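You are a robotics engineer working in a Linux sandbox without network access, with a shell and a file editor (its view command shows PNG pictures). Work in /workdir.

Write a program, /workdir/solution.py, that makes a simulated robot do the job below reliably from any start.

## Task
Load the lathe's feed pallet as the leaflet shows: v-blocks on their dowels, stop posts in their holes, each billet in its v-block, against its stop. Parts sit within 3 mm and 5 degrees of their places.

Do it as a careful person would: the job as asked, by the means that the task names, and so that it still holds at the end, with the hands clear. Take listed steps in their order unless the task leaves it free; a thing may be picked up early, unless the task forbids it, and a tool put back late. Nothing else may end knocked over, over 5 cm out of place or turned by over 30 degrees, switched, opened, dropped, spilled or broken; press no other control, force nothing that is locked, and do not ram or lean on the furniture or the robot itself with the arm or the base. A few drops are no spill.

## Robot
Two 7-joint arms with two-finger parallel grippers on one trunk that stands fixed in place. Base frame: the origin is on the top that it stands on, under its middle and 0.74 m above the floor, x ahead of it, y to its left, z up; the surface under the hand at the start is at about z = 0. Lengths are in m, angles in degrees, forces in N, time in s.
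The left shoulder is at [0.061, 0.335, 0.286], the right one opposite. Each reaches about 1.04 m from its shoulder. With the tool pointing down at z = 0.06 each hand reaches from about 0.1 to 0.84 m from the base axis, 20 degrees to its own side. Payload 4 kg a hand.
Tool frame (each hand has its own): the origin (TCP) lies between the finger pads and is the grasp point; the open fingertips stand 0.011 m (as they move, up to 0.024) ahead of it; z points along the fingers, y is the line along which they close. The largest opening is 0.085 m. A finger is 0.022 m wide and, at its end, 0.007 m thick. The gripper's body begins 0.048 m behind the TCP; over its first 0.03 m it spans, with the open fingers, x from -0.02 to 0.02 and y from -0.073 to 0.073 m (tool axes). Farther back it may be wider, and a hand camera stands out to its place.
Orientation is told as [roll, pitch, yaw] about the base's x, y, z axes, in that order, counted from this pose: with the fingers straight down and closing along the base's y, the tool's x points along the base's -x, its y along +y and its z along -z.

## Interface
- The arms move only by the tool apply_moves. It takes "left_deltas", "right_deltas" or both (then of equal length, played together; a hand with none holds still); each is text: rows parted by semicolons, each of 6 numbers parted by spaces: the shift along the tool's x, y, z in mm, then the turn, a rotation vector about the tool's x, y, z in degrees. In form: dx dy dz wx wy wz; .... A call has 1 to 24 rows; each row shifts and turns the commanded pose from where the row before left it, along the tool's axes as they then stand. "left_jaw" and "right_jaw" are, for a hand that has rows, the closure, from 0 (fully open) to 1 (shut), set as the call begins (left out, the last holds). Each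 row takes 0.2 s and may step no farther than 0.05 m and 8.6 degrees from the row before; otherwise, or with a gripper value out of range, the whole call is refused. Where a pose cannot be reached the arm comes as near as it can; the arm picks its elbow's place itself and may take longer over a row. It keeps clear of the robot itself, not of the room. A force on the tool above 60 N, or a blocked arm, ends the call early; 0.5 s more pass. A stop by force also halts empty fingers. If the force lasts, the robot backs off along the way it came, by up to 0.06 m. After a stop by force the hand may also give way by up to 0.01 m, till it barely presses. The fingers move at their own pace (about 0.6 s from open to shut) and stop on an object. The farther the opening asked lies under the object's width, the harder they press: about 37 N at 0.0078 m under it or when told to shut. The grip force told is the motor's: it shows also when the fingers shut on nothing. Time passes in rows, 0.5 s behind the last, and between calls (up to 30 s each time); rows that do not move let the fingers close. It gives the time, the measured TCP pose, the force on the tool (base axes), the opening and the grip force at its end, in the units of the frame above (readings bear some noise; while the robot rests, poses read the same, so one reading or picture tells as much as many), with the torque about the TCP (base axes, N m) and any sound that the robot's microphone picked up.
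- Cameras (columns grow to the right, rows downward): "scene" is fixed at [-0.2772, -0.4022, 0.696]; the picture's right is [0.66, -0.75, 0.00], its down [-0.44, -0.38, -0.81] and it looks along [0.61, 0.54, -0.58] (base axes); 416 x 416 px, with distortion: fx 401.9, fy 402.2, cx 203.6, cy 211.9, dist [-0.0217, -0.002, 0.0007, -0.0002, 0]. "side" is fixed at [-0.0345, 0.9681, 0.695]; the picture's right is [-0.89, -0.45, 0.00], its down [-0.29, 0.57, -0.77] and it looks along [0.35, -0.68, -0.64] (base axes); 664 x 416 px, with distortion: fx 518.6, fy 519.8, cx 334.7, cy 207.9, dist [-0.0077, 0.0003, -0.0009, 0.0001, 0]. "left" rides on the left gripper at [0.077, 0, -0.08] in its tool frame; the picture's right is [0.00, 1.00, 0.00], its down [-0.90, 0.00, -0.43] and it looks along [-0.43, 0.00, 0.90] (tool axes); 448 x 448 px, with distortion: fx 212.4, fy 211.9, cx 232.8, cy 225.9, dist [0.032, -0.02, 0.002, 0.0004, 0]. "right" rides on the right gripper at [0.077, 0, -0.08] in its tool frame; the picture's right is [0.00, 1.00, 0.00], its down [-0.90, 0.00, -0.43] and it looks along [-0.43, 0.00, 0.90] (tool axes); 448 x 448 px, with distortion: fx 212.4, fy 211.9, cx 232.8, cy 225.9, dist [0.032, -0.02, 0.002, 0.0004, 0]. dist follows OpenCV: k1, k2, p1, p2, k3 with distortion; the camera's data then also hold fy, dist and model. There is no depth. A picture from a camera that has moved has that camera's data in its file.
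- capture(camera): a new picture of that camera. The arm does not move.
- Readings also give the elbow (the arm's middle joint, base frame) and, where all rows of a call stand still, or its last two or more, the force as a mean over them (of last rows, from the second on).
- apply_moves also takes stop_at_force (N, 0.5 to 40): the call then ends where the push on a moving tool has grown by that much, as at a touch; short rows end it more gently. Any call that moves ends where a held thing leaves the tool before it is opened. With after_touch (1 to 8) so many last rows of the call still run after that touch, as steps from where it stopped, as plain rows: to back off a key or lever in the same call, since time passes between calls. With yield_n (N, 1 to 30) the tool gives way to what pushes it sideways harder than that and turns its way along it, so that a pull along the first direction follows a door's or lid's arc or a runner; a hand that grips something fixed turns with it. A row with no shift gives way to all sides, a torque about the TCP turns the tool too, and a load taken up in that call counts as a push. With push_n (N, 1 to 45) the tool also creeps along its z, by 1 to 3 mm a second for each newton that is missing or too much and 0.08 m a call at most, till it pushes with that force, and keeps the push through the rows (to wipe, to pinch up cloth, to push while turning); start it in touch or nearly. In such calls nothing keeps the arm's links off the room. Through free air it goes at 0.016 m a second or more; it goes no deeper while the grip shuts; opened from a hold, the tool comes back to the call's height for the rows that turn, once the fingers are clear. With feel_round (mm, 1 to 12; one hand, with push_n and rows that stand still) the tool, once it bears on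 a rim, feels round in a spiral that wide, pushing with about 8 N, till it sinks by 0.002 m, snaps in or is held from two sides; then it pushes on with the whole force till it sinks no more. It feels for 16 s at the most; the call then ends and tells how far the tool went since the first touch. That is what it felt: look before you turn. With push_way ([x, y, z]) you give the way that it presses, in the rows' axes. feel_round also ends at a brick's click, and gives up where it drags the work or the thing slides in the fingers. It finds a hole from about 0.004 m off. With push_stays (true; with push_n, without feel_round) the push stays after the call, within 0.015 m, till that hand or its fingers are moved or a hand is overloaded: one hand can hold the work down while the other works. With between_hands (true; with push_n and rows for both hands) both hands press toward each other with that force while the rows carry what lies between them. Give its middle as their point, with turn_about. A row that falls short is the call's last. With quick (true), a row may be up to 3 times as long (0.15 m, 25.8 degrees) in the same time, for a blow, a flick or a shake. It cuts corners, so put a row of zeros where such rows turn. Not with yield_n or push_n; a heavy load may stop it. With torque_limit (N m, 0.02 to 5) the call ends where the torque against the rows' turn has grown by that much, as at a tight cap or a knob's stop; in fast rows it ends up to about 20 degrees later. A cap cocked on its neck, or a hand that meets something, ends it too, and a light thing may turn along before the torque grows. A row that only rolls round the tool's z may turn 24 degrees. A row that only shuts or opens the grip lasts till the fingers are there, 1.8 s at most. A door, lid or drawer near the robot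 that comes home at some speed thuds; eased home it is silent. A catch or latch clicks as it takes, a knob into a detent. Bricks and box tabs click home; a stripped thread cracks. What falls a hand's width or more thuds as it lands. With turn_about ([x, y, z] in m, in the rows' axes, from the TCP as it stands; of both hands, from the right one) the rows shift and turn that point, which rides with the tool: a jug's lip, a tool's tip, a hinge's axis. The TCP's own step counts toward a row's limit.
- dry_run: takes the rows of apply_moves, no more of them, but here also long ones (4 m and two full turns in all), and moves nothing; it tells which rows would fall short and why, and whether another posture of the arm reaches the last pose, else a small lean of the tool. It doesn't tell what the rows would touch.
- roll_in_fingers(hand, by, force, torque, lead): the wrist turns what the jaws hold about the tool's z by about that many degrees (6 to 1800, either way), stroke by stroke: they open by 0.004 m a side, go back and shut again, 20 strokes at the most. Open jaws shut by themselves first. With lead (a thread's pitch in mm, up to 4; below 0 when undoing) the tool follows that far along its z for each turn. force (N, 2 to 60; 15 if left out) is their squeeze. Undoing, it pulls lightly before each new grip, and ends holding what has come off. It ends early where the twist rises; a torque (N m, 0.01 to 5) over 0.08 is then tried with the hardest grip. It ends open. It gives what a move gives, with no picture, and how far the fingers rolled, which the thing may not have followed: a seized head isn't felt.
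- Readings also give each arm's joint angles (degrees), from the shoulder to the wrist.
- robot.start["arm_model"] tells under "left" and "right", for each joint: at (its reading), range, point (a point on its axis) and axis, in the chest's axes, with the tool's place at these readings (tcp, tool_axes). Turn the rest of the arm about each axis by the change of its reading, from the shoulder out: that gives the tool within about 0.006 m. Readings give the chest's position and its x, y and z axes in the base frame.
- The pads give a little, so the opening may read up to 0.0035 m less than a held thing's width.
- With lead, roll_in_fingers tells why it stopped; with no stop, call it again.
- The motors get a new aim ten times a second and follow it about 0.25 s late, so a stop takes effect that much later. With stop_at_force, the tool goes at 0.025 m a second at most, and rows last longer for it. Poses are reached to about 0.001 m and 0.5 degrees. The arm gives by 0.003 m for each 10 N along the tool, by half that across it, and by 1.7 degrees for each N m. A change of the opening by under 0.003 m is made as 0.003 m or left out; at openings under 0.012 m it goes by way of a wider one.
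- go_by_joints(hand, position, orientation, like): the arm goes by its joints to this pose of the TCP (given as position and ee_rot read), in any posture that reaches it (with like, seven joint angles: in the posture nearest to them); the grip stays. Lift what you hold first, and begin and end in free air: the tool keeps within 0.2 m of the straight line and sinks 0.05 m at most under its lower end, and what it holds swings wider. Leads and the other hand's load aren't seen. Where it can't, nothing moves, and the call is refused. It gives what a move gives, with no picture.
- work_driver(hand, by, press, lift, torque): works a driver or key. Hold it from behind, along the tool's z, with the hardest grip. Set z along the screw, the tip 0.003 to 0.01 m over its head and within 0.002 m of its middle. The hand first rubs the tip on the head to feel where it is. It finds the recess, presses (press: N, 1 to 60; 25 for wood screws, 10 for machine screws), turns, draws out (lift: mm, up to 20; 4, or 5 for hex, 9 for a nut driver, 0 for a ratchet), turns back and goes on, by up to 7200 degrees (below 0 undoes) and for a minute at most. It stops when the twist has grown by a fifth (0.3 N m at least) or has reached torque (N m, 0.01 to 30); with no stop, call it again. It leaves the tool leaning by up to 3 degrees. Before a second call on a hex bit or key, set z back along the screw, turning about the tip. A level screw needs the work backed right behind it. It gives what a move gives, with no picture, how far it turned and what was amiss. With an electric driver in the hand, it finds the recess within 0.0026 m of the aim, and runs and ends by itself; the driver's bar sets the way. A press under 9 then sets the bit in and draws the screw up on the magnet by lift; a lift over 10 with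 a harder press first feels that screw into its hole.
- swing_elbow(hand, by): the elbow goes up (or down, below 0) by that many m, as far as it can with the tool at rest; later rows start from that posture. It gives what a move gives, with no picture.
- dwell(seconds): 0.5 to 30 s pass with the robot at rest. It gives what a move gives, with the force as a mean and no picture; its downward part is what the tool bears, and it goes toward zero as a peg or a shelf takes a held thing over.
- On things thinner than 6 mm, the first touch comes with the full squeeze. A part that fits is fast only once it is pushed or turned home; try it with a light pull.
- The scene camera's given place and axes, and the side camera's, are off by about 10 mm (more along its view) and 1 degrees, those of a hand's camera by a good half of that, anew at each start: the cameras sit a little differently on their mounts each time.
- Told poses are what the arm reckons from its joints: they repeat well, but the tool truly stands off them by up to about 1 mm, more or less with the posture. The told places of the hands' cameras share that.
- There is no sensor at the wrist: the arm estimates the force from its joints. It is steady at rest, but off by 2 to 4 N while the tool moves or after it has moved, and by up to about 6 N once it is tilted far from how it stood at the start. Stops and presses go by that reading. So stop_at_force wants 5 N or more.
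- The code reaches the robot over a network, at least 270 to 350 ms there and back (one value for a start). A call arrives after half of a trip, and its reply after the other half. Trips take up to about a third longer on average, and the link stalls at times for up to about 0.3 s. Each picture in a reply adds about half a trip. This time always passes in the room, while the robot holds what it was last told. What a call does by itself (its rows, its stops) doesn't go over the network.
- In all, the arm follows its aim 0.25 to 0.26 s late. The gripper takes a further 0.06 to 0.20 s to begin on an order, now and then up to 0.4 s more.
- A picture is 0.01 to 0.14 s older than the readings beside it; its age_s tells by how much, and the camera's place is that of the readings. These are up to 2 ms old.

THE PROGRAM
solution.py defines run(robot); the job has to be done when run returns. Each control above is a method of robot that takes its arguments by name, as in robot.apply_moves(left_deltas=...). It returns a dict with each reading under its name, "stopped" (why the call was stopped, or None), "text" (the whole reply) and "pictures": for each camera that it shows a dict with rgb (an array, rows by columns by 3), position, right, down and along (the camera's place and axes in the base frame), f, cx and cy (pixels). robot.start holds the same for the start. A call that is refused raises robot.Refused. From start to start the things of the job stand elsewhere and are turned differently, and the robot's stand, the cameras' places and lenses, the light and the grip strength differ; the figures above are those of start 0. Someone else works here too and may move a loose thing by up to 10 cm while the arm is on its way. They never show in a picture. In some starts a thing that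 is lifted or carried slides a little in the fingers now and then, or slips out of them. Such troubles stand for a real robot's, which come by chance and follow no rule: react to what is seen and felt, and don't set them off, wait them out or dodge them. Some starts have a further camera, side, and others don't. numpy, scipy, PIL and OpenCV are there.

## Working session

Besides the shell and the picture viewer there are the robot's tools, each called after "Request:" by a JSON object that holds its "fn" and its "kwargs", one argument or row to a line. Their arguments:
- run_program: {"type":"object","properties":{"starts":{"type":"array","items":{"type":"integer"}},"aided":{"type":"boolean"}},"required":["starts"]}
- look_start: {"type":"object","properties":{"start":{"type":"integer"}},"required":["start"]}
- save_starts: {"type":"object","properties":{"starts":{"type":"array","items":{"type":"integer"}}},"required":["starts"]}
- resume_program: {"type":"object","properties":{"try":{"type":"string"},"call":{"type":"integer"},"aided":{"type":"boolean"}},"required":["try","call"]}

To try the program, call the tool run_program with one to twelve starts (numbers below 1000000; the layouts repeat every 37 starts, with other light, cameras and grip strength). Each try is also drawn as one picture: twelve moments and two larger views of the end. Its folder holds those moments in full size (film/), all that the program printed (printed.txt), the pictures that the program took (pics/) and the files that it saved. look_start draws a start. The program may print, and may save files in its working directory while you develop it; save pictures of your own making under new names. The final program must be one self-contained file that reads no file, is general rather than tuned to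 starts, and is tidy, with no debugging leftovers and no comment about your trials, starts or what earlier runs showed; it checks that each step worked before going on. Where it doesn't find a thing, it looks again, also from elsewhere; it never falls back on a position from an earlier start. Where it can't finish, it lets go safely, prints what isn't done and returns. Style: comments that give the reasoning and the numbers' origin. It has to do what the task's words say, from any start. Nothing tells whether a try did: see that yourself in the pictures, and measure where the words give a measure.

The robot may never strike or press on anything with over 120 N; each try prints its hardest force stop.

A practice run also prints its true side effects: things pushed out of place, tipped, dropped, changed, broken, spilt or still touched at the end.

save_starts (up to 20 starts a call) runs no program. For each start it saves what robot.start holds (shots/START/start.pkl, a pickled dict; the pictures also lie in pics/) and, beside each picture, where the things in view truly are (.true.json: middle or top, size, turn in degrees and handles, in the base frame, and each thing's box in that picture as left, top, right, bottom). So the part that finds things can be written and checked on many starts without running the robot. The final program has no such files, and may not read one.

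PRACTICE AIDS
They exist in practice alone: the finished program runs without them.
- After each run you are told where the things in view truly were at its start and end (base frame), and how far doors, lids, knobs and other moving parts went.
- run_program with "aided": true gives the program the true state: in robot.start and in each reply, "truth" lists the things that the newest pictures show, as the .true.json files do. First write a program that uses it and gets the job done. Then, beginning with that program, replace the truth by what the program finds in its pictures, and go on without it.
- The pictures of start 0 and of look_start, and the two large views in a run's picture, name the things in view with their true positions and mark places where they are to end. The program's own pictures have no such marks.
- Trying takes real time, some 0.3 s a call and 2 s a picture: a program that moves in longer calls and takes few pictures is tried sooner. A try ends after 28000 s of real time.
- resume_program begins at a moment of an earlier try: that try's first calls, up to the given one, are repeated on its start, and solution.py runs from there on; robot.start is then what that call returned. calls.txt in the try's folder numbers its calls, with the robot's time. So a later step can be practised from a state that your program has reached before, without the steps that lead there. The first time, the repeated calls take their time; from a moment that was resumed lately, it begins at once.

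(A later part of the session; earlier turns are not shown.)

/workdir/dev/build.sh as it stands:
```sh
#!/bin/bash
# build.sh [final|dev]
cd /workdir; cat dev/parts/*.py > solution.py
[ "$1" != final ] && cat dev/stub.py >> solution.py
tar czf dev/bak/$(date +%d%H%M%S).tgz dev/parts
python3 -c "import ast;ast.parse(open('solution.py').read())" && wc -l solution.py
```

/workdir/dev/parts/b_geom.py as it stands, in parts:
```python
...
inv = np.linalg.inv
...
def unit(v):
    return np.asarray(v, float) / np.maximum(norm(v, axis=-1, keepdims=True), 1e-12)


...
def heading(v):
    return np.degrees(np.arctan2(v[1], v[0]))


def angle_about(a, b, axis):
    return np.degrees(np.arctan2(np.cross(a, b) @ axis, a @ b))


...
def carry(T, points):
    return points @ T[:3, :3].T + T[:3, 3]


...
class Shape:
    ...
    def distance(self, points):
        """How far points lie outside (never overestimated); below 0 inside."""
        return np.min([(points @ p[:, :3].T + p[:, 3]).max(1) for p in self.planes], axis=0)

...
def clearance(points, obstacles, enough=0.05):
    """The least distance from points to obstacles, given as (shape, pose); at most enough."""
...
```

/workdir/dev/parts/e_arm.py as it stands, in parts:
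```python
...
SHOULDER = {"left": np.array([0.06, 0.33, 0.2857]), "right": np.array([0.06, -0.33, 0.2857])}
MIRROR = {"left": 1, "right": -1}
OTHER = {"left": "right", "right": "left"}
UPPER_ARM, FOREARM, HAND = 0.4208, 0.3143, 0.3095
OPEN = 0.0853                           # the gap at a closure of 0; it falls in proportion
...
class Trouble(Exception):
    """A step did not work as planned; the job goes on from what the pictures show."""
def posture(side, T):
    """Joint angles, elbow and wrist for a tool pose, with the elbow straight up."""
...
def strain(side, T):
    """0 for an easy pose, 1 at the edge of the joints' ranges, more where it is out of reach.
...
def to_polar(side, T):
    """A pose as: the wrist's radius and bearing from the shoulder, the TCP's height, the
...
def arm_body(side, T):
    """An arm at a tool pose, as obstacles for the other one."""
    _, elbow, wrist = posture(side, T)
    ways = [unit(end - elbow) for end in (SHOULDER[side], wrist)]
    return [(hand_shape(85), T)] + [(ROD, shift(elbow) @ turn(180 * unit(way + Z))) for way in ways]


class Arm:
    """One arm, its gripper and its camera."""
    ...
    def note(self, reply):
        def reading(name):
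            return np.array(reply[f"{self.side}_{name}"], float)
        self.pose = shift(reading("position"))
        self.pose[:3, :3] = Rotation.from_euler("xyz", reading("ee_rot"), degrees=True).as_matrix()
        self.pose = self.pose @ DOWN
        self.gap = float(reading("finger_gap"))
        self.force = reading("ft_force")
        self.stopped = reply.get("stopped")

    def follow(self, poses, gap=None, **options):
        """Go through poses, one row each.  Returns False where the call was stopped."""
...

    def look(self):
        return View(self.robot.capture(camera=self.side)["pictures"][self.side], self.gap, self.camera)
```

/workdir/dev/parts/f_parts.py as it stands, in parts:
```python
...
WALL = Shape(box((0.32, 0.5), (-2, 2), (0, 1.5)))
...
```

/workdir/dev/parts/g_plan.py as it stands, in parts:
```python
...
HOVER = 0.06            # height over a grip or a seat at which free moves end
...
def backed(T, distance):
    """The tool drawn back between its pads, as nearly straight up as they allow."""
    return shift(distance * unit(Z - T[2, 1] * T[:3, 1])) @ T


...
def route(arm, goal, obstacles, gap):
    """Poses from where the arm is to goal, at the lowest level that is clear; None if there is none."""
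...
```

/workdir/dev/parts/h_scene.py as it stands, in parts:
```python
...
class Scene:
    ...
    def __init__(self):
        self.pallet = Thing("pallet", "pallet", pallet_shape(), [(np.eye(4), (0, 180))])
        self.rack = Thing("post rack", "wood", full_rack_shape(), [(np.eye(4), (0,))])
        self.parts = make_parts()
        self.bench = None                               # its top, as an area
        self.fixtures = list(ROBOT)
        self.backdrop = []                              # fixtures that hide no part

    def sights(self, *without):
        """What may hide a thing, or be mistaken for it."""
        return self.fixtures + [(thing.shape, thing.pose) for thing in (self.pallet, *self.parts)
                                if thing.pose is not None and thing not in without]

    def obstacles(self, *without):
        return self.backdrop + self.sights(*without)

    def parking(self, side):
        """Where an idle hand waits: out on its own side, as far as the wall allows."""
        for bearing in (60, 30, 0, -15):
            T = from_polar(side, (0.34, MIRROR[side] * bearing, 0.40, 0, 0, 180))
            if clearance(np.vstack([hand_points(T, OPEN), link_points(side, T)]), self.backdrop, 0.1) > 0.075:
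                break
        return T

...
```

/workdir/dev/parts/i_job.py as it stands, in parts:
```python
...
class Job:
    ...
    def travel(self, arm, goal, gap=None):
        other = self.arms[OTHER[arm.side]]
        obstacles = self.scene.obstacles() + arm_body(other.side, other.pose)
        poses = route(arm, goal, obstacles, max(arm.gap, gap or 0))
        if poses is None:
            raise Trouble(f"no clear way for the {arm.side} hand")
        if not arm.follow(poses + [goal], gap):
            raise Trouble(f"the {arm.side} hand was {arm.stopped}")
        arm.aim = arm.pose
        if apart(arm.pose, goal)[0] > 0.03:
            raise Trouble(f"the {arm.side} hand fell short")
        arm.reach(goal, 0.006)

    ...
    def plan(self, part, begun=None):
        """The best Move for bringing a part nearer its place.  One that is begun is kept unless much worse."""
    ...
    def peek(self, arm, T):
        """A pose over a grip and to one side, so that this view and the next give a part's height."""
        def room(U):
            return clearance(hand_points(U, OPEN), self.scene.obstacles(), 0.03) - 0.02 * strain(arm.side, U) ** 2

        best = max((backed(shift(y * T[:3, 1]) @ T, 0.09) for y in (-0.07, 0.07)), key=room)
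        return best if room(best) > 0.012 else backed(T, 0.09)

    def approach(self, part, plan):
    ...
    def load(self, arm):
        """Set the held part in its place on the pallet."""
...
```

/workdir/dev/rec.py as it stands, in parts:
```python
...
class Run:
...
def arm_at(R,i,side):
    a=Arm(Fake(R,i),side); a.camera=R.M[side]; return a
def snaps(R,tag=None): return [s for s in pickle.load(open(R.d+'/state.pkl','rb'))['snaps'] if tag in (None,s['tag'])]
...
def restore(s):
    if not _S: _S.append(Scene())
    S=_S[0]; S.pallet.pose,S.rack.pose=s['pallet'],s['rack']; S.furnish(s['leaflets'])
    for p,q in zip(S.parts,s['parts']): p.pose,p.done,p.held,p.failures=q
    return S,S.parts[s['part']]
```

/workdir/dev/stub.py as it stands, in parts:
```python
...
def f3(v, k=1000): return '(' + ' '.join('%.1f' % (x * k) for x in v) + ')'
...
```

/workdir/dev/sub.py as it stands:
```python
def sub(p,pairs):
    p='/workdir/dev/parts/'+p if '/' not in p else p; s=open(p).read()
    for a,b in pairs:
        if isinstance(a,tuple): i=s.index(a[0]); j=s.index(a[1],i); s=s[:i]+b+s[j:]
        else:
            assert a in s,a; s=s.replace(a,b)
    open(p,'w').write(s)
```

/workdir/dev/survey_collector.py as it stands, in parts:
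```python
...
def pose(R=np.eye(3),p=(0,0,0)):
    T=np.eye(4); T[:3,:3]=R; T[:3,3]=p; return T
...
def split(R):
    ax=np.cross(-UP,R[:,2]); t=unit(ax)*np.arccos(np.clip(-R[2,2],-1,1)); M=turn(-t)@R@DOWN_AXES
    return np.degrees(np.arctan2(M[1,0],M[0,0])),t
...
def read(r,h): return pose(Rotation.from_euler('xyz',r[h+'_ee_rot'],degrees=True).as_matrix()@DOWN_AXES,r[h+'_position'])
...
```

View /workdir/runs/023_start5/film.png

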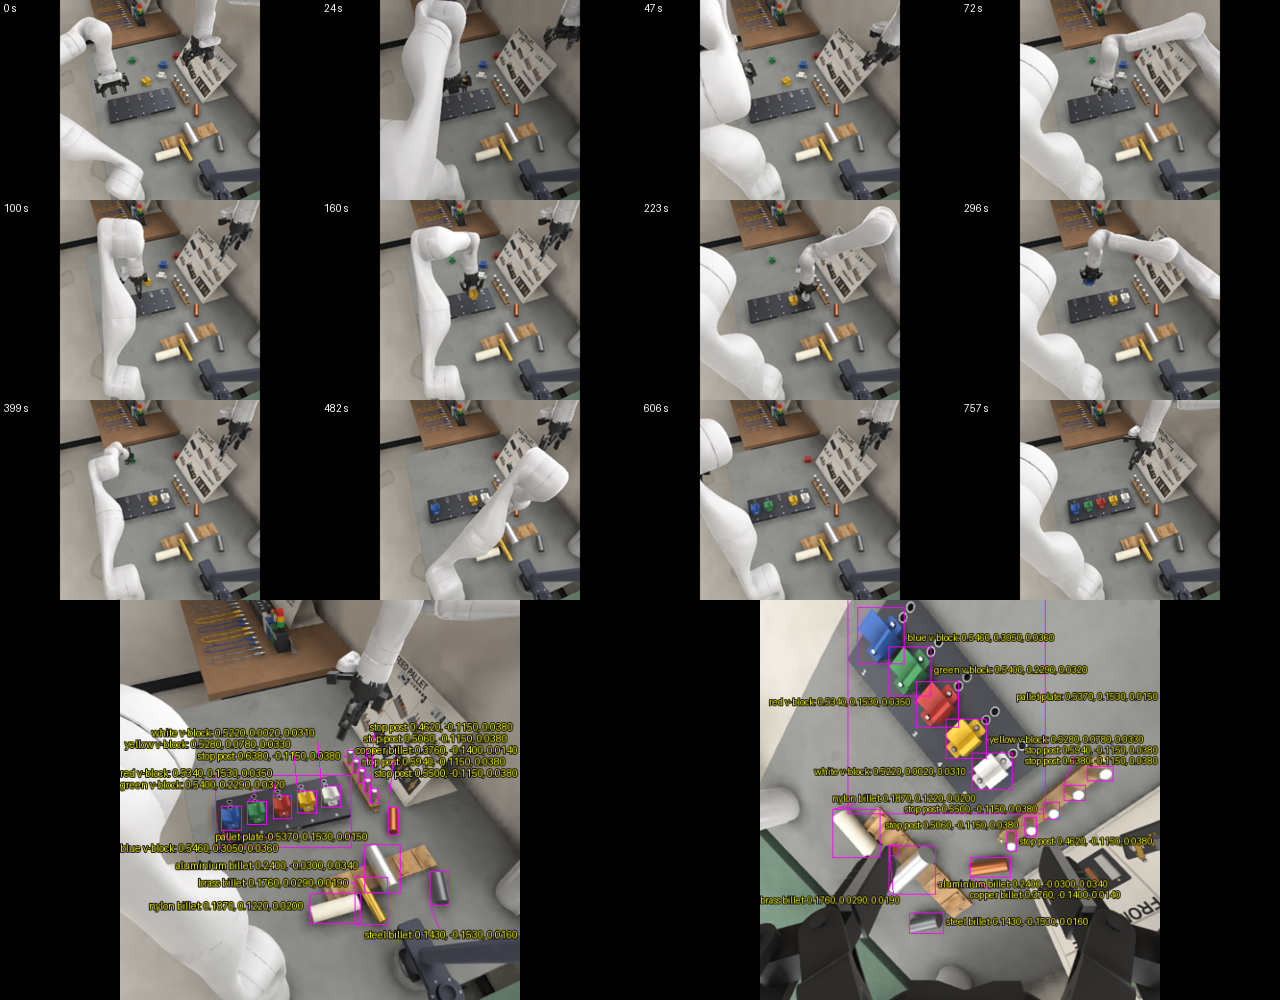

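```bash
cd /workdir && cat > dev/x.py <<'EOF'
exec(open('/workdir/dev/rec.py').read())
for r,a,b in (('023_start190',170,210),):
  R=Run(r); S,p=restore(snaps(R,'plan')[-1])
  print('rack',S.rack.pose[:3,3],heading(S.rack.pose[:3,0]))
  for i in range(a,b):
    if i>=len(R.C): break
    n,k,rep=R.C[i]
    if 'right_deltas' in k:
      A=arm_at(R,i+1,'right'); q,e,w=posture('right',A.pose); E=np.array(rep['right_elbow'])
      print(i+1,len(k['right_deltas'].split(';')),to_polar('right',A.pose),np.array(rep['right_joint angles']).round(0),'elbow',E,'model',e,'wall dist %.3f'%WALL.distance(carry(inv(S.rack.pose),E[None]))[0], 'STOP' if rep.get('stopped') else '')
EOF
python3 dev/x.py
```

```text
rack [ 0.55 -0.12  0.  ] -89.82816485450151
176 22 [  0.67  26.91   0.12 -32.49 -35.37 139.14] [ 29.  66.   5.  47.  45.  38. -71.] elbow [ 0.4  -0.15  0.46] model [ 0.4  -0.16  0.46] wall dist 0.287 
178 4 [  0.63  22.07   0.08 -29.72 -37.73 143.48] [ 28.  64.  14.  63.  50.  23. -82.] elbow [ 0.4  -0.16  0.47] model [ 0.41 -0.19  0.47] wall dist 0.280 
180 2 [  0.63  21.59   0.06 -28.57 -38.2  143.48] [ 28.  65.  15.  64.  50.  21. -84.] elbow [ 0.4  -0.15  0.46] model [ 0.41 -0.19  0.47] wall dist 0.283 
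181 7 [  0.63  21.56   0.04 -28.66 -38.75 143.33] [ 30.  68.  19.  64.  50.  18. -88.] elbow [ 0.4  -0.14  0.44] model [ 0.42 -0.19  0.45] wall dist 0.297 
182 4 [  0.63  21.41   0.04 -28.32 -38.88 143.84] [ 30.  68.  19.  64.  50.  17. -88.] elbow [ 0.4  -0.14  0.44] model [ 0.42 -0.19  0.45] wall dist 0.296 
183 7 [  0.62  21.4    0.1  -28.32 -38.88 143.85] [ 27.  62.  13.  65.  50.  23. -81.] elbow [ 0.39 -0.17  0.49] model [ 0.4  -0.2   0.49] wall dist 0.271 
184 17 [  0.52  28.03   0.11  41.03 -26.04 237.78] [ -5.  71. -67.  90.  52.  21.  22.] elbow [ 0.45 -0.37  0.43] model [ 0.34 -0.18  0.56] wall dist 0.062 
186 5 [  0.52  27.98   0.07  40.84 -25.97 237.73] [ -4.  74. -63.  91.  54.  17.  23.] elbow [ 0.46 -0.37  0.41] model [ 0.36 -0.17  0.54] wall dist 0.067 
188 2 [  0.51  26.87   0.07  44.42 -26.84 238.78] [ -6.  77. -64.  92.  54.  14.  25.] elbow [ 0.47 -0.38  0.39] model [ 0.37 -0.17  0.53] wall dist 0.055 
189 8 [  0.51  26.82   0.06  44.37 -26.73 238.78] [ -6.  77. -64.  92.  54.  13.  25.] elbow [ 0.47 -0.38  0.39] model [ 0.37 -0.17  0.52] wall dist 0.056 STOP
190 11 [  0.51  26.85   0.06  44.34 -26.78 238.8 ] [ -6.  77. -64.  92.  54.  13.  25.] elbow [ 0.47 -0.38  0.39] model [ 0.37 -0.17  0.52] wall dist 0.056 STOP
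191 11 [  0.51  26.34   0.05  45.7  -27.04 239.31] [ -6.  78. -63.  92.  55.  11.  26.] elbow [ 0.47 -0.39  0.38] model [ 0.38 -0.17  0.51] wall dist 0.051 
193 4 [  0.51  26.39   0.05  45.54 -27.11 239.16] [ -6.  78. -63.  92.  55.  11.  26.] elbow [ 0.47 -0.39  0.38] model [ 0.38 -0.17  0.52] wall dist 0.051 
194 6 [  0.51  26.39   0.09  45.59 -27.03 239.26] [ -7.  75. -66.  93.  53.  14.  25.] elbow [ 0.46 -0.39  0.4 ] model [ 0.36 -0.18  0.54] wall dist 0.047 
196 2 [  0.51  26.43   0.11  45.52 -27.14 239.12] [ -8.  74. -68.  93.  52.  16.  25.] elbow [ 0.46 -0.39  0.41] model [ 0.35 -0.19  0.55] wall dist 0.045 
197 24 [  0.5   26.21   0.12  44.18 -25.96 237.64] [ -8.  71. -67.  94.  50.  18.  23.] elbow [ 0.45 -0.4   0.43] model [ 0.34 -0.19  0.57] wall dist 0.042 STOP
198 3 [  0.5   26.51   0.13  44.32 -25.75 237.43] [ -8.  70. -69.  93.  49.  19.  23.] elbow [ 0.45 -0.4   0.43] model [ 0.33 -0.19  0.57] wall dist 0.041 
199 23 [  0.5   26.6    0.14  43.83 -25.29 236.89] [ -8.  69. -69.  94.  48.  20.  22.] elbow [ 0.45 -0.39  0.44] model [ 0.33 -0.19  0.58] wall dist 0.042 STOP
200 2 [  0.5   26.65   0.14  43.83 -25.3  236.79] [ -8.  69. -69.  94.  48.  20.  22.] elbow [ 0.45 -0.39  0.44] model [ 0.33 -0.19  0.58] wall dist 0.042 
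201 23 [  0.5   26.63   0.15  41.78 -23.78 234.12] [ -8.  66. -69.  93.  46.  23.  20.] elbow [ 0.44 -0.4   0.46] model [ 0.32 -0.2   0.59] wall dist 0.042 STOP
202 23 [  0.5   26.59   0.16  40.41 -22.17 231.27] [ -8.  64. -70.  92.  43.  27.  18.] elbow [ 0.43 -0.4   0.47] model [ 0.31 -0.2   0.6 ] wall dist 0.041 STOP
203 22 [  0.5   26.26   0.17  37.81 -20.2  227.84] [ -9.  62. -70.  91.  40.  32.  15.] elbow [ 0.42 -0.4   0.49] model [ 0.3  -0.21  0.61] wall dist 0.042 STOP
204 22 [  0.5   26.35   0.18  36.51 -19.67 225.93] [ -9.  60. -70.  91.  39.  33.  14.] elbow [ 0.42 -0.4   0.5 ] model [ 0.29 -0.21  0.62] wall dist 0.041 STOP
205 21 [  0.5   26.17   0.19  34.61 -18.49 223.15] [ -9.  58. -70.  90.  36.  37.  12.] elbow [ 0.41 -0.39  0.52] model [ 0.29 -0.22  0.62] wall dist 0.042 STOP
206 21 [  0.5   25.57   0.21  31.18 -16.7  218.83] [-10.  54. -69.  88.  33.  43.   8.] elbow [ 0.39 -0.4   0.54] model [ 0.27 -0.23  0.63] wall dist 0.042 STOP
207 20 [  0.5   24.67   0.23  27.92 -14.19 213.92] [-10.  50. -68.  85.  30.  50.   5.] elbow [ 0.37 -0.39  0.56] model [ 0.26 -0.24  0.64] wall dist 0.043 STOP
208 19 [  0.45  15.2    0.4    0.    -0.2  180.1 ] [-15.  28. -56.  65.  23.  98. -18.] elbow [ 0.24 -0.39  0.66] model [ 0.19 -0.29  0.68] wall dist 0.049 STOP
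209 5 [  0.45  15.76   0.4    0.    -0.   180.64] [-16.  27. -56.  66.  22.  98. -18.] elbow [ 0.24 -0.39  0.66] model [ 0.19 -0.29  0.68] wall dist 0.049 STOP
```

```bash
cd /workdir && cat > dev/x.py <<'EOF'
exec(open('/workdir/dev/rec.py').read())
for d in sorted(glob.glob('runs/019*')+glob.glob('runs/020*')+glob.glob('runs/023*')):
  C=pickle.load(open(d+'/calls.pkl','rb')); rack=pickle.load(open(d+'/state.pkl','rb'))['snaps'][0]['rack']; out=[]
  for side in SHOULDER:
    rows=[]
    for i,(n,k,rep) in enumerate(C):
      if side+'_deltas' in k:
        A=Arm(type('F',(),{'start':rep}),side); q,e,w=posture(side,A.pose); E=np.array(rep[side+'_elbow']); o=unit(w-SHOULDER[side])
        pr=lambda v:(v-SHOULDER[side])-(v-SHOULDER[side])@o*o
        rows.append((i+1,-MIRROR[side]*angle_about(pr(e),pr(E),o),WALL.distance(carry(inv(rack),E[None]))[0],e[2]-E[2]))
    rows=np.array(rows); m=rows[rows[:,2].argmin()]
    out.append('%s sw %3.0f..%3.0f drop %.2f wall %.3f@%d(sw %.0f) n<.12:%d'%(side[0],rows[:,1].min(),rows[:,1].max(),rows[:,3].max(),m[2],m[0],m[1],(rows[:,2]<.12).sum()))
  print(d[5:],*out,sep=' | ')
EOF
python3 dev/x.py
```

```text
019_start0 | l sw  -5.. 57 drop 0.13 wall 0.379@255(sw 56) n<.12:0 | r sw  -5.. 47 drop 0.07 wall 0.429@341(sw 13) n<.12:0
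019_start1 | l sw  -4.. 56 drop 0.12 wall 0.391@411(sw 55) n<.12:0 | r sw -51.. 49 drop 0.07 wall 0.425@306(sw 49) n<.12:0
019_start14 | l sw -23.. 43 drop 0.07 wall 0.403@248(sw 42) n<.12:0 | r sw -14.. 43 drop 0.06 wall 0.436@34(sw 43) n<.12:0
019_start19 | l sw -10.. 48 drop 0.09 wall 0.402@81(sw 46) n<.12:0 | r sw  -9.. 45 drop 0.06 wall 0.433@383(sw 15) n<.12:0
019_start21 | l sw  -5.. 38 drop 0.06 wall 0.432@56(sw 16) n<.12:0 | r sw -10.. 57 drop 0.07 wall 0.347@366(sw 41) n<.12:0
019_start25 | l sw  -6.. 45 drop 0.08 wall 0.404@131(sw 43) n<.12:0 | r sw  -7.. 50 drop 0.07 wall 0.382@362(sw 6) n<.12:0
019_start26 | l sw -10.. 38 drop 0.06 wall 0.383@151(sw 10) n<.12:0 | r sw  -5.. 53 drop 0.07 wall 0.377@107(sw 37) n<.12:0
019_start27 | l sw  -5.. 49 drop 0.09 wall 0.388@251(sw 48) n<.12:0 | r sw  -7.. 50 drop 0.08 wall 0.431@34(sw 50) n<.12:0
019_start28 | l sw  -7.. 43 drop 0.07 wall 0.445@314(sw 38) n<.12:0 | r sw  -9.. 47 drop 0.07 wall 0.419@214(sw 32) n<.12:0
019_start31 | l sw  -8.. 41 drop 0.07 wall 0.432@135(sw -3) n<.12:0 | r sw -10.. 45 drop 0.06 wall 0.457@334(sw 14) n<.12:0
019_start32 | l sw  -5.. 36 drop 0.05 wall 0.441@114(sw -1) n<.12:0 | r sw -14.. 53 drop 0.07 wall 0.420@365(sw 20) n<.12:0
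019_start4 | l sw  -7.. 36 drop 0.05 wall 0.418@200(sw 30) n<.12:0 | r sw -22.. 50 drop 0.07 wall 0.404@401(sw -21) n<.12:0
020_start29 | l sw  -6.. 49 drop 0.09 wall 0.403@337(sw 47) n<.12:0 | r sw  -7.. 50 drop 0.07 wall 0.380@376(sw 20) n<.12:0
020_start33 | l sw  -4.. 50 drop 0.08 wall 0.396@243(sw 44) n<.12:0 | r sw  -5.. 55 drop 0.10 wall 0.376@365(sw 27) n<.12:0
020_start34 | l sw  -6.. 47 drop 0.09 wall 0.407@151(sw 46) n<.12:0 | r sw  -7.. 50 drop 0.07 wall 0.400@344(sw 6) n<.12:0
020_start35 | l sw  -5.. 31 drop 0.04 wall 0.441@56(sw 14) n<.12:0 | r sw  -5.. 52 drop 0.09 wall 0.413@371(sw 52) n<.12:0
020_start36 | l sw -19.. 37 drop 0.06 wall 0.447@57(sw 15) n<.12:0 | r sw -33.. 41 drop 0.06 wall 0.444@34(sw 41) n<.12:0
020_start39 | l sw  -5.. 38 drop 0.06 wall 0.382@56(sw 22) n<.12:0 | r sw -11.. 62 drop 0.11 wall 0.369@372(sw 31) n<.12:0
020_start42 | l sw  -5.. 63 drop 0.15 wall 0.563@172(sw -4) n<.12:0 | r sw  -4.. 38 drop 0.04 wall 0.058@97(sw 33) n<.12:16
020_start47 | l sw  -5.. 50 drop 0.09 wall 0.378@340(sw 21) n<.12:0 | r sw -13.. 50 drop 0.07 wall 0.366@367(sw 12) n<.12:0
020_start50 | l sw  -5.. 37 drop 0.06 wall 0.420@176(sw 32) n<.12:0 | r sw -20.. 47 drop 0.07 wall 0.379@407(sw 27) n<.12:0
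020_start58 | l sw  -5.. 41 drop 0.07 wall 0.433@56(sw 16) n<.12:0 | r sw -10.. 56 drop 0.11 wall 0.406@362(sw 4) n<.12:0
020_start60 | l sw  -7.. 40 drop 0.07 wall 0.431@178(sw 22) n<.12:0 | r sw  -7.. 59 drop 0.09 wall 0.366@359(sw 46) n<.12:0
020_start62 | l sw  -5.. 41 drop 0.07 wall 0.425@297(sw 40) n<.12:0 | r sw  -5.. 47 drop 0.07 wall 0.389@393(sw 1) n<.12:0
023_start116 | l sw -22.. 33 drop 0.04 wall 0.466@160(sw -21) n<.12:0 | r sw -10.. 48 drop 0.04 wall 0.049@113(sw 41) n<.12:21
023_start190 | l sw -28.. 53 drop 0.11 wall 0.502@111(sw -28) n<.12:0 | r sw -16.. 63 drop 0.14 wall 0.041@202(sw 60) n<.12:38
023_start5 | l sw -18.. 65 drop 0.09 wall 0.473@147(sw -18) n<.12:0 | r sw  -5.. 66 drop 0.15 wall 0.039@217(sw 65) n<.12:41
023_start79 | l sw -23.. 31 drop 0.03 wall 0.472@159(sw -20) n<.12:0 | r sw -14.. 45 drop 0.04 wall 0.053@117(sw 38) n<.12:22
```

```bash
cd /workdir && grep -n "green\|TROUBLE" runs/023_start79/log.txt | cut -c1-170 | sed -n 1,14p; cat > dev/x.py <<'EOF'
exec(open('/workdir/dev/rec.py').read())
for r in ('023_start190','023_start79'):
  R=Run(r); calls=sorted({int(l.split()[0]) for l in R.log if 'no clear way' in l})
  for c in calls:
    for sn in [s for s in snaps(R,'plan') if s['call']<=c][-4:]:
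      S,p=restore(sn); J=Job.__new__(Job); J.scene=S; J.arms={s:arm_at(R,c,s) for s in SHOULDER}; J.working=J.arms[sn['side']]
      m=J.plan(p)
      if m.drag is not None: continue
      A=J.arms[m.side]; U=J.peek(A,m.tool); o=J.arms[OTHER[m.side]]; ob=S.obstacles()+arm_body(o.side,o.pose)
      print(r,c,p.name,m.side,'%.1f'%m.cost,to_polar(m.side,m.tool),'peek',to_polar(m.side,U),'strains',np.array([strain(m.side,V) for V in (m.tool,backed(m.tool,.06),U)]),[route(A,V,ob,OPEN) is not None for V in (U,backed(m.tool,.06),backed(m.tool,.04))])
EOF
python3 dev/x.py
```

```text
6:50 109s search green v-block 0.42 (968.5 92.8 13.0) up(0.0 0.0 1.0) err(0.5 -1.2 -0.0) tilt 0
26:67 156s plan green v-block 16.68 left [0.72, -14.36, 0.03, -0.87, -41.99, 178.81] (0.048, 0.064, True, None)
41:88 210s plan green v-block 16.74 left [0.72, -14.36, 0.03, -0.87, -41.99, 178.81] (0.048, 0.064, True, None)
57:110 269s plan green v-block 17.17 left [0.72, -14.36, 0.03, -0.87, -41.99, 178.81] (0.048, 0.064, True, None)
72:128 319s plan green v-block 17.17 left [0.72, -14.36, 0.03, -0.87, -41.99, 178.81] (0.048, 0.064, True, None)
74:130 344s TROUBLE no clear way for the left hand
75:130 344s plan green v-block 19.84 left [0.72, -14.36, 0.03, -0.87, -41.99, 178.81] (0.048, 0.064, True, None)
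77:130 344s TROUBLE no clear way for the left hand
78:130 344s plan green v-block 22.84 left [0.72, -14.36, 0.03, -0.87, -41.99, 178.81] (0.048, 0.064, True, None)
80:130 344s TROUBLE no clear way for the left hand
81:130 344s plan green v-block 24.00 left [0.71, -9.49, 0.05, -16.12, -43.08, 249.49] (0, 0, None, array([-1.0000000e-01,  1.2246468e-17,  0.0000000e+00]))
83:135 386s refit green v-block 0.80 moved(0.3 -0.1 -0.7)3.9deg err(0.9 -1.3 -0.7) tilt 0
84:135 386s plan green v-block 24.00 left [0.71, -9.5, 0.05, -16.11, -43.09, 249.5] (0, 0, None, array([-0.08660254,  0.05      ,  0.        ]))
86:137 408s DRAG green v-block (-86.6 50.0 0.0)
023_start190 175 red v-block right 6.8 [  0.72  16.96   0.03 -13.62 -19.79 148.47] peek [  0.72  17.09   0.12 -13.67 -19.76 148.34] strains [0.75 0.92 1.1 ] [False, True, True]
023_start190 175 red v-block right 9.8 [  0.72  16.96   0.03 -13.62 -19.79 148.47] peek [  0.72  17.09   0.12 -13.67 -19.76 148.34] strains [0.75 0.92 1.1 ] [False, True, True]
023_start190 175 red v-block right 10.0 [  0.72  16.96   0.03 -13.62 -19.79 328.47] peek [  0.72  17.09   0.12 -13.67 -19.76 328.34] strains [0.75 0.92 1.1 ] [False, False, False]
023_start190 175 red v-block right 12.8 [  0.63  21.95   0.04 -29.48 -37.9  143.77] peek [  0.67  26.84   0.13 -32.61 -35.24 138.87] strains [0.1 0.  0. ] [True, True, True]
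023_start79 130 green v-block left 22.8 [  0.72 -14.36   0.03  -0.87 -41.99 178.81] peek [  0.72 -14.36   0.12  -0.87 -41.99 178.81] strains [0.97 0.97 1.05] [False, True, True]
023_start79 210 red v-block right 6.8 [  0.71  16.79   0.03 -13.17 -20.07 327.71] peek [  0.71  16.84   0.12 -13.18 -20.06 327.67] strains [0.66 0.81 0.95] [False, False, False]
023_start79 210 red v-block right 6.5 [  0.71  16.79   0.03 -13.17 -20.07 147.71] peek [  0.71  16.84   0.12 -13.18 -20.06 147.67] strains [0.66 0.81 0.95] [True, True, True]
```

```bash
cd /workdir && python3 - <<'EOF'
import sys; sys.path.insert(0,'dev')
from sub import sub
sub('i_job.py',[('''        if not arm.follow(poses + [goal], gap):
            raise Trouble(f"the {arm.side} hand was {arm.stopped}")
        arm.aim = arm.pose
''','''        # The elbow drifts outward as the arm goes.  Where it could meet the wall, it is put back every few rows.
        wary = clearance(SHOULDER[arm.side][None], self.scene.wall, 1) < UPPER_ARM
        rows = 4 if wary else len(poses) + 1
        for first in range(0, len(poses) + 1, rows):
            if not arm.follow((poses + [goal])[first:first + rows], gap):
                raise Trouble(f"the {arm.side} hand was {arm.stopped}")
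            if wary:
                arm.raise_elbow()
        arm.aim = arm.pose
'''),
('''        return best if room(best) > 0.012 else backed(T, 0.09)
''','''        return next((U for U in (best, backed(T, 0.09)) if room(U) > 0.012), backed(T, HOVER))
'''),
('''        arm.aim = arm.pose
        rise = 0.12''','''        arm.aim = arm.pose
        arm.raise_elbow()
        rise = 0.12''')])
sub('e_arm.py',[('''        self.force = reading("ft_force")
''','''        self.elbow = reading("elbow")
'''),
('''    def look(self):''','''    def raise_elbow(self):
        """Put the elbow back on top, if it has swung aside by more than some 15 degrees."""
        drop = posture(self.side, self.pose)[1][2] - self.elbow[2]
        if drop > 0.01:
            self.note(self.robot.swing_elbow(hand=self.side, by=float(drop)))
            self.aim = self.pose

    def look(self):''')])
sub('h_scene.py',[('''        self.backdrop = []                              # fixtures that hide no part
''','''        self.wall = []
'''),
('''        return self.backdrop + self.sights(*without)''','''        return self.backdrop + self.sights(*without)''')])
EOF
grep -n "backdrop\|\.force\b" dev/parts/*.py dev/stub.py | cut -c1-160
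```

```text
dev/parts/h_scene.py:30:        return self.backdrop + self.sights(*without)
dev/parts/h_scene.py:36:            if clearance(np.vstack([hand_points(T, OPEN), link_points(side, T)]), self.backdrop, 0.1) > 0.075:
dev/parts/h_scene.py:73:        self.backdrop = [(WALL, frame), (BILLET_RACK, frame)]
dev/stub.py:59:hook(Arm, 'fingers', lambda s, r, st, g: g == 0 and say('shut gap %.1f' % (s.gap * 1e3), 'F', f3(s.force, 1), REC.calls[-1][2].get(s.side + '_gra
dev/stub.py:61:    if k.get('stop_at_force'): say('guarded', 'free' if r else 'touch', 'off', f3(s.pose[:3, 3] - goal[:3, 3]), '%.1fdeg' % apart(s.pose, goal)[1
```

```bash
cd /workdir && python3 - <<'EOF'
import sys; sys.path.insert(0,'dev')
from sub import sub
sub('i_job.py',[('''        wary = clearance(SHOULDER[arm.side][None], self.scene.wall, 1) < UPPER_ARM
''','''        wary = self.scene.beside_wall(arm.side)
'''),
('''        arm.raise_elbow()
        rise = 0.12''','''        if self.scene.beside_wall(arm.side):
            arm.raise_elbow()
        rise = 0.12''')])
sub('e_arm.py',[('''            self.note(self.robot.swing_elbow(hand=self.side, by=float(drop)))
            self.aim = self.pose
''','''            with suppress(self.robot.Refused):
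                self.note(self.robot.swing_elbow(hand=self.side, by=float(drop)))
                self.aim = self.pose
''')])
sub('h_scene.py',[('''        self.wall = []
''','''        self.backdrop = []                              # fixtures that hide no part
'''),
('''    def parking(self''','''    def beside_wall(self, side):
        return clearance(SHOULDER[side][None], [(WALL, self.rack.pose)], 1) < UPPER_ARM

    def parking(self''')])
s=open('dev/stub.py').read()
s=s.replace("f3(s.force, 1)","f3(REC.calls[-1][2][s.side + '_ft_force'], 1)")
open('dev/stub.py','w').write(s)
EOF
dev/build.sh dev
```

```text
1928 solution.py
```

Request:
{"fn": "run_program", "kwargs": {
  "starts": [5,190,227,264],
  "aided": true
}}

```text
start 5: the program ran to its end; ended at 1231 s after 598 calls; force stops 0; side effects: none; picture: runs/024_start5/film.png
truly, at the start (base frame, m): pallet plate middle [0.537, 0.153, 0.015], turned -95.0 degrees; blue v-block middle [0.827, -0.104, 0.017], turned 150.0 degrees; stop post middle [0.638, -0.115, 0.038], turned 180.0 degrees; aluminium billet middle [0.24, -0.03, 0.034], turned -180.0 degrees; green v-block middle [0.968, 0.094, 0.013], turned -102.0 degrees; stop post middle [0.594, -0.115, 0.038], turned 180.0 degrees; copper billet middle [0.376, -0.14, 0.014], turned 152.0 degrees; red v-block middle [0.889, -0.245, 0.016], turned -14.0 degrees; stop post middle [0.55, -0.115, 0.038], turned 180.0 degrees; nylon billet middle [0.187, 0.122, 0.02], turned 86.0 degrees; yellow v-block middle [0.713, 0.064, 0.014], turned 107.0 degrees; stop post middle [0.506, -0.115, 0.038], turned 180.0 degrees; steel billet middle [0.143, -0.153, 0.016], turned 159.0 degrees; white v-block middle [0.726, -0.05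, 0.012], turned -34.0 degrees; stop post middle [0.462, -0.115, 0.038], turned -180.0 degrees; brass billet middle [0.176, 0.029, 0.019], turned -175.0 degrees
truly, at the end (base frame, m): pallet plate middle [0.537, 0.153, 0.015], turned -95.0 degrees; blue v-block middle [0.547, 0.305, 0.036], turned 85.0 degrees; stop post middle [0.59, -0.003, 0.039], turned 167.0 degrees; aluminium billet middle [0.547, 0.305, 0.065], turned 175.0 degrees; green v-block middle [0.54, 0.229, 0.032], turned -95.0 degrees; stop post middle [0.576, 0.074, 0.039], turned 176.0 degrees; copper billet middle [0.541, 0.229, 0.053], turned 175.0 degrees; red v-block middle [0.534, 0.154, 0.035], turned 85.0 degrees; stop post middle [0.602, 0.148, 0.039], turned 176.0 degrees; nylon billet middle [0.534, 0.154, 0.061], turned 175.0 degrees; yellow v-block middle [0.528, 0.078, 0.033], turned -95.0 degrees; stop post middle [0.589, 0.225, 0.039], turned 175.0 degrees; steel billet middle [0.528, 0.078, 0.056], turned 175.0 degrees; white v-block middle [0.521, 0.002, 0.031], turned -95.0 degrees; stop post middle [0.615, 0.299, 0.039], turned 175.0 degrees; brass billet middle [0.522, 0.002, 0.051], turned 175.0 degrees
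Trouble: the right hand was stopped in row 5 (right hand): the held thing left the tool; the commanded pose is now the measured one.
Trouble: no clear way for the right hand.
Trouble: the left hand was stopped in row 18 (left hand): the held thing left the tool; the commanded pose is now the measured one.
The pallet is loaded.

start 190: the program ran to its end; ended at 436 s after 176 calls; force stops 0; side effects: none; picture: runs/024_start190/film.png
truly, at the start (base frame, m): pallet plate middle [0.537, 0.153, 0.015], turned -95.0 degrees; blue v-block middle [0.827, -0.104, 0.017], turned 150.0 degrees; stop post middle [0.638, -0.115, 0.038], turned 180.0 degrees; aluminium billet middle [0.24, -0.03, 0.034], turned -180.0 degrees; green v-block middle [0.968, 0.094, 0.013], turned -102.0 degrees; stop post middle [0.594, -0.115, 0.038], turned 180.0 degrees; copper billet middle [0.376, -0.14, 0.014], turned 152.0 degrees; red v-block middle [0.889, -0.245, 0.016], turned -14.0 degrees; stop post middle [0.55, -0.115, 0.038], turned 180.0 degrees; nylon billet middle [0.187, 0.122, 0.02], turned 86.0 degrees; yellow v-block middle [0.713, 0.064, 0.014], turned 107.0 degrees; stop post middle [0.506, -0.115, 0.038], turned 180.0 degrees; steel billet middle [0.143, -0.153, 0.016], turned 159.0 degrees; white v-block middle [0.726, -0.05, 0.012], turned -34.0 degrees; stop post middle [0.462, -0.115, 0.038], turned -180.0 degrees; brass billet middle [0.176, 0.029, 0.019], turned -175.0 degrees
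truly, at the end (base frame, m): pallet plate middle [0.537, 0.153, 0.015], turned -95.0 degrees; blue v-block middle [0.546, 0.305, 0.036], turned 85.0 degrees; stop post middle [0.638, -0.115, 0.038], turned 180.0 degrees; aluminium billet middle [0.24, -0.03, 0.034], turned -180.0 degrees; green v-block middle [0.969, 0.093, 0.013], turned -101.0 degrees; stop post middle [0.594, -0.115, 0.038], turned 180.0 degrees; copper billet middle [0.376, -0.14, 0.014], turned 152.0 degrees; red v-block middle [0.889, -0.245, 0.016], turned -14.0 degrees; stop post middle [0.55, -0.115, 0.038], turned 180.0 degrees; nylon billet middle [0.187, 0.122, 0.02], turned 86.0 degrees; yellow v-block middle [0.528, 0.078, 0.033], turned -94.0 degrees; stop post middle [0.506, -0.115, 0.038], turned 180.0 degrees; steel billet middle [0.143, -0.153, 0.016], turned 159.0 degrees; white v-block middle [0.521, 0.002, 0.031], turned -94.0 degrees; stop post middle [0.462, -0.115, 0.038], turned -180.0 degrees; brass billet middle [0.176, 0.029, 0.019], turned -175.0 degrees
Trouble: no clear way for the left hand.
Trouble: no clear way for the left hand.
Trouble: no clear way for the left hand.
Trouble: no clear way for the left hand.
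Trouble: no clear way for the left hand.
Trouble: no clear way for the left hand.
Trouble: no clear way for the left hand.
Trouble: no clear way for the left hand.
Trouble: no clear way for the left hand.
Trouble: no clear way for the left hand.
Not done: green v-block, red v-block, stop post 1, stop post 2, stop post 3, stop post 4, stop post 5, aluminium billet, nylon billet, brass billet, copper billet, steel billet

start 227: the program ran to its end; ended at 1336 s after 667 calls; force stops 0; side effects: none; picture: runs/024_start227/film.png
truly, at the start (base frame, m): pallet plate middle [0.537, 0.153, 0.015], turned -95.0 degrees; blue v-block middle [0.827, -0.104, 0.017], turned 150.0 degrees; stop post middle [0.638, -0.115, 0.038], turned 180.0 degrees; aluminium billet middle [0.24, -0.03, 0.034], turned -180.0 degrees; green v-block middle [0.968, 0.094, 0.013], turned -102.0 degrees; stop post middle [0.594, -0.115, 0.038], turned 180.0 degrees; copper billet middle [0.376, -0.14, 0.014], turned 152.0 degrees; red v-block middle [0.889, -0.245, 0.016], turned -14.0 degrees; stop post middle [0.55, -0.115, 0.038], turned 180.0 degrees; nylon billet middle [0.187, 0.122, 0.02], turned 86.0 degrees; yellow v-block middle [0.713, 0.064, 0.014], turned 107.0 degrees; stop post middle [0.506, -0.115, 0.038], turned 180.0 degrees; steel billet middle [0.143, -0.153, 0.016], turned 159.0 degrees; white v-block middle [0.726, -0.05, 0.012], turned -34.0 degrees; stop post middle [0.462, -0.115, 0.038], turned -180.0 degrees; brass billet middle [0.176, 0.029, 0.019], turned -175.0 degrees
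truly, at the end (base frame, m): pallet plate middle [0.537, 0.153, 0.015], turned -95.0 degrees; blue v-block middle [0.546, 0.305, 0.036], turned 85.0 degrees; stop post middle [0.59, -0.004, 0.039], turned 175.0 degrees; aluminium billet middle [0.547, 0.305, 0.065], turned -5.0 degrees; green v-block middle [0.54, 0.229, 0.032], turned -95.0 degrees; stop post middle [0.576, 0.074, 0.039], turned 176.0 degrees; copper billet middle [0.541, 0.229, 0.053], turned -5.0 degrees; red v-block middle [0.534, 0.153, 0.035], turned 85.0 degrees; stop post middle [0.602, 0.148, 0.039], turned 176.0 degrees; nylon billet middle [0.534, 0.153, 0.061], turned 175.0 degrees; yellow v-block middle [0.528, 0.078, 0.033], turned -95.0 degrees; stop post middle [0.589, 0.225, 0.039], turned 176.0 degrees; steel billet middle [0.528, 0.078, 0.056], turned 175.0 degrees; white v-block middle [0.521, 0.002, 0.031], turned -95.0 degrees; stop post middle [0.615, 0.3, 0.039], turned -37.0 degrees; brass billet middle [0.522, 0.002, 0.051], turned -5.0 degrees
Trouble: the right hand was stopped in row 5 (right hand): the held thing left the tool; the commanded pose is now the measured one.
Trouble: lifting the stop post 1, the hand was stopped in row 7 (left hand): the held thing left the tool; the commanded pose is now the measured one.
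Trouble: lifting the aluminium billet, the hand was stopped in row 7 (left hand): the held thing left the tool; the commanded pose is now the measured one.
Trouble: lifting the copper billet, the hand was stopped in row 7 (left hand): the held thing left the tool; the commanded pose is now the measured one.
The pallet is loaded.

start 264: the program ran to its end; ended at 425 s after 181 calls; force stops 0; side effects: none; picture: runs/024_start264/film.png
truly, at the start (base frame, m): pallet plate middle [0.537, 0.153, 0.015], turned -95.0 degrees; blue v-block middle [0.827, -0.104, 0.017], turned 150.0 degrees; stop post middle [0.638, -0.115, 0.038], turned 180.0 degrees; aluminium billet middle [0.24, -0.03, 0.034], turned -180.0 degrees; green v-block middle [0.968, 0.094, 0.013], turned -102.0 degrees; stop post middle [0.594, -0.115, 0.038], turned 180.0 degrees; copper billet middle [0.376, -0.14, 0.014], turned 152.0 degrees; red v-block middle [0.889, -0.245, 0.016], turned -14.0 degrees; stop post middle [0.55, -0.115, 0.038], turned 180.0 degrees; nylon billet middle [0.187, 0.122, 0.02], turned 86.0 degrees; yellow v-block middle [0.713, 0.064, 0.014], turned 107.0 degrees; stop post middle [0.506, -0.115, 0.038], turned 180.0 degrees; steel billet middle [0.143, -0.153, 0.016], turned 159.0 degrees; white v-block middle [0.726, -0.05, 0.012], turned -34.0 degrees; stop post middle [0.462, -0.115, 0.038], turned -180.0 degrees; brass billet middle [0.176, 0.029, 0.019], turned -175.0 degrees
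truly, at the end (base frame, m): pallet plate middle [0.537, 0.153, 0.015], turned -95.0 degrees; blue v-block middle [0.547, 0.305, 0.036], turned 85.0 degrees; stop post middle [0.638, -0.115, 0.038], turned 180.0 degrees; aluminium billet middle [0.24, -0.03, 0.034], turned -180.0 degrees; green v-block middle [0.968, 0.093, 0.013], turned -102.0 degrees; stop post middle [0.594, -0.115, 0.038], turned 180.0 degrees; copper billet middle [0.376, -0.14, 0.014], turned 152.0 degrees; red v-block middle [0.889, -0.245, 0.016], turned -14.0 degrees; stop post middle [0.55, -0.115, 0.038], turned 180.0 degrees; nylon billet middle [0.187, 0.122, 0.02], turned 86.0 degrees; yellow v-block middle [0.528, 0.078, 0.033], turned -95.0 degrees; stop post middle [0.506, -0.115, 0.038], turned 180.0 degrees; steel billet middle [0.143, -0.153, 0.016], turned 159.0 degrees; white v-block middle [0.521, 0.002, 0.031], turned -94.0 degrees; stop post middle [0.462, -0.115, 0.038], turned -180.0 degrees; brass billet middle [0.176, 0.029, 0.019], turned -175.0 degrees
Trouble: no clear way for the left hand.
Trouble: no clear way for the left hand.
Trouble: no clear way for the left hand.
Trouble: no clear way for the left hand.
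Trouble: no clear way for the left hand.
Trouble: no clear way for the left hand.
Trouble: no clear way for the left hand.
Trouble: no clear way for the left hand.
Trouble: no clear way for the left hand.
Trouble: no clear way for the left hand.
Not done: green v-block, red v-block, stop post 1, stop post 2, stop post 3, stop post 4, stop post 5, aluminium billet, nylon billet, brass billet, copper billet, steel billet
```

```bash
cd /workdir && for s in 190 264; do echo == $s; grep -B7 -A5 -m1 "TROUBLE" runs/024_start$s/log.txt | cut -c1-190; done; cat > dev/x.py <<'EOF'
exec(open('/workdir/dev/rec.py').read())
for r in ('024_start190','024_start264'):
  R=Run(r)
  for i in range(len(R.C)-8,len(R.C)):
    n,k,rep=R.C[i]
    if 'left_deltas' in k:
      A=arm_at(R,i+1,'left'); print(i+1,len(k['left_deltas'].split(';')),to_polar('left',A.pose),np.array(rep['left_joint angles']).round(0),posture('left',A.pose)[0].round(0),'strain %.2f'%strain('left',A.pose),rep.get('stopped'))
for r in ('024_start5','024_start227'):
  R=Run(r); sw=[(i+1,k['by'],R.C[i-1][2].get('right_elbow'),rep['right_elbow'],np.array(rep['right_position'])-R.C[i-1][2].get('right_position',0)) for i,(n,k,rep) in enumerate(R.C) if n=='swing_elbow']
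  print(r,len(sw),'min y',min(rep['right_elbow'][1] for n,k,rep in R.C[40:] if 'right_elbow' in rep)); 
  for s in sw[:3]+sorted(sw,key=lambda s:-s[1])[:3]: print(s[0],'%.3f'%s[1],s[2],s[3],s[4]*1e3)
EOF
python3 dev/x.py
```

```text
== 190
30 53s search pallet 0.47 (534.6 155.0 16.7) up(-0.0 0.0 1.0) err(-2.4 2.0 1.7) tilt 0
30 53s search post rack 0.62 (548.3 -118.6 14.9) up(-0.0 -0.0 1.0) 
31 58s TROUBLE no clear way for the right hand
31 58s TROUBLE no clear way for the right hand
56 97s mount 0.89 (-1.8 2.8 6.6)
70 128s mount 0.85 (-0.1 -2.3 -0.2)
70 128s search blue v-block 0.47 (827.5 -105.8 16.3) up(0.0 0.0 1.0) err(0.5 -1.8 -0.7) tilt 0
70 128s search green v-block 0.59 (968.0 93.1 12.9) up(0.0 0.0 1.0) err(-0.0 -0.9 -0.1) tilt 0
== 264
30 49s search pallet 0.50 (534.1 153.2 18.2) up(0.0 0.0 1.0) err(-2.9 0.2 3.2) tilt 0
30 49s search post rack 0.63 (555.0 -115.2 10.1) up(-0.0 -0.0 1.0) 
31 54s TROUBLE no clear way for the right hand
31 54s TROUBLE no clear way for the right hand
56 91s mount 0.87 (3.8 2.9 -0.7)
70 120s mount 0.91 (3.7 0.6 0.8)
70 120s search blue v-block 0.47 (828.5 -103.3 16.4) up(0.0 0.0 1.0) err(1.5 0.7 -0.6) tilt 0
70 120s search green v-block 0.58 (967.2 97.2 12.9) up(0.0 0.0 1.0) err(-0.8 3.2 -0.1) tilt 0
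169 2 [  0.72 -15.66   0.14   3.29 -42.17 184.24] [ 14.  78. -13.  14.  19.  47.  -8.] [16. 77.  0. 15.  4. 46. -6.] strain 1.13 None
170 16 [  0.73 -15.64   0.03   3.28 -42.27 184.22] [ 14.  85. -11.  18.  19.  35. -11.] [16. 84.  0. 19.  5. 35. -7.] strain 0.98 stopped in row 14 (left hand): the force on the tool changed by as much as was asked; the commanded pose now lies on the row's line, as far along as the tool got
171 4 [  0.72 -15.67   0.03   3.3  -42.27 184.25] [ 14.  84. -11.  19.  19.  35. -11.] [16. 84.  0. 20.  5. 34. -8.] strain 0.94 None
172 6 [  0.72 -15.7    0.07   3.4  -42.26 184.37] [ 14.  81. -11.  20.  18.  37. -11.] [16. 80.  0. 21.  5. 37. -7.] strain 0.90 None
174 2 [  0.72 -15.65   0.09   3.28 -42.27 184.22] [ 14.  80. -11.  19.  18.  39. -10.] [16. 79.  0. 20.  5. 39. -7.] strain 0.94 None
175 24 [  0.53  24.17   0.25   1.12 -20.28 181.53] [-30.  33.  -9.  76.   9.  51.  -7.] [-24.  33.   0.  76.   1.  51.  -2.] strain 0.00 None
176 23 [  0.34  59.93   0.4    0.2   -0.   179.67] [-56.   4.   5.  86.  -0.  91.   1.] [-60.   4.   0.  85.   0.  91.   0.] strain 0.00 None
174 2 [  0.73 -15.62   0.14   3.   -41.69 183.67] [15. 78. -7. 12. 12. 49. -6.] [16. 78.  0. 12.  4. 48. -5.] strain 1.22 None
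175 16 [  0.73 -15.66   0.03   2.92 -41.7  183.68] [15. 85. -6. 18. 12. 36. -8.] [16. 85.  0. 18.  5. 36. -6.] strain 1.00 stopped in row 14 (left hand): the force on the tool changed by as much as was asked; the commanded pose now lies on the row's line, as far along as the tool got
176 4 [  0.73 -15.7    0.03   3.06 -41.69 183.75] [15. 85. -6. 18. 12. 36. -8.] [16. 85.  0. 18.  5. 36. -7.] strain 1.01 None
177 6 [  0.73 -15.65   0.07   2.92 -41.7  183.66] [15. 81. -6. 19. 12. 38. -8.] [16. 81.  0. 19.  4. 38. -6.] strain 0.97 None
179 2 [  0.73 -15.66   0.09   3.05 -41.89 183.72] [15. 80. -6. 18. 11. 40. -7.] [16. 80.  0. 18.  4. 40. -6.] strain 0.99 None
180 24 [  0.52  24.04   0.25   1.06 -20.08 181.37] [-26.  33.  -4.  76.   4.  52.  -4.] [-24.  33.   0.  76.   1.  51.  -2.] strain 0.00 None
181 23 [  0.34  59.97   0.4    0.2    0.   180.03] [-50.   4.  11.  86.  -0.  91.   1.] [-60.   4.   0.  85.   0.  91.  -0.] strain 0.00 None
024_start5 8 min y -0.341
38 0.012 [0.314, -0.1689, 0.58] [0.297, -0.156, 0.586] [-0.2  0.4 -1.4]
43 0.015 [0.3331, -0.1658, 0.561] [0.308, -0.146, 0.5711] [-0.2  0.3 -0.4]
46 0.013 [0.335, -0.1561, 0.5529] [0.306, -0.131, 0.5629] [-0.2  0.5  0.2]
297 0.017 [0.365, -0.2048, 0.547] [0.334, -0.169, 0.561] [0.1 0.1 0.3]
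466 0.016 [0.3002, -0.1109, 0.5541] [0.258, -0.088, 0.5679] [ 0.4 -0.1  0.3]
43 0.015 [0.3331, -0.1658, 0.561] [0.308, -0.146, 0.5711] [-0.2  0.3 -0.4]
024_start227 13 min y -0.336
37 0.010 [0.299, -0.1731, 0.5938] [0.285, -0.1639, 0.6011] [-0.5 -0.4  0.1]
43 0.016 [0.3291, -0.1609, 0.561] [0.3049, -0.1409, 0.5711] [-0.4  0.  -0.5]
46 0.014 [0.3321, -0.1509, 0.5519] [0.3058, -0.1303, 0.562] [0.  0.  0.1]
331 0.023 [0.389, -0.176, 0.498] [0.3502, -0.1341, 0.519] [-0.4  0.   0.2]
525 0.018 [0.218, -0.085, 0.5891] [0.2411, -0.12, 0.602] [0.2 0.  0.6]
252 0.016 [0.366, -0.2079, 0.548] [0.34, -0.177, 0.56] [-0.1  0.1 -0.1]
```

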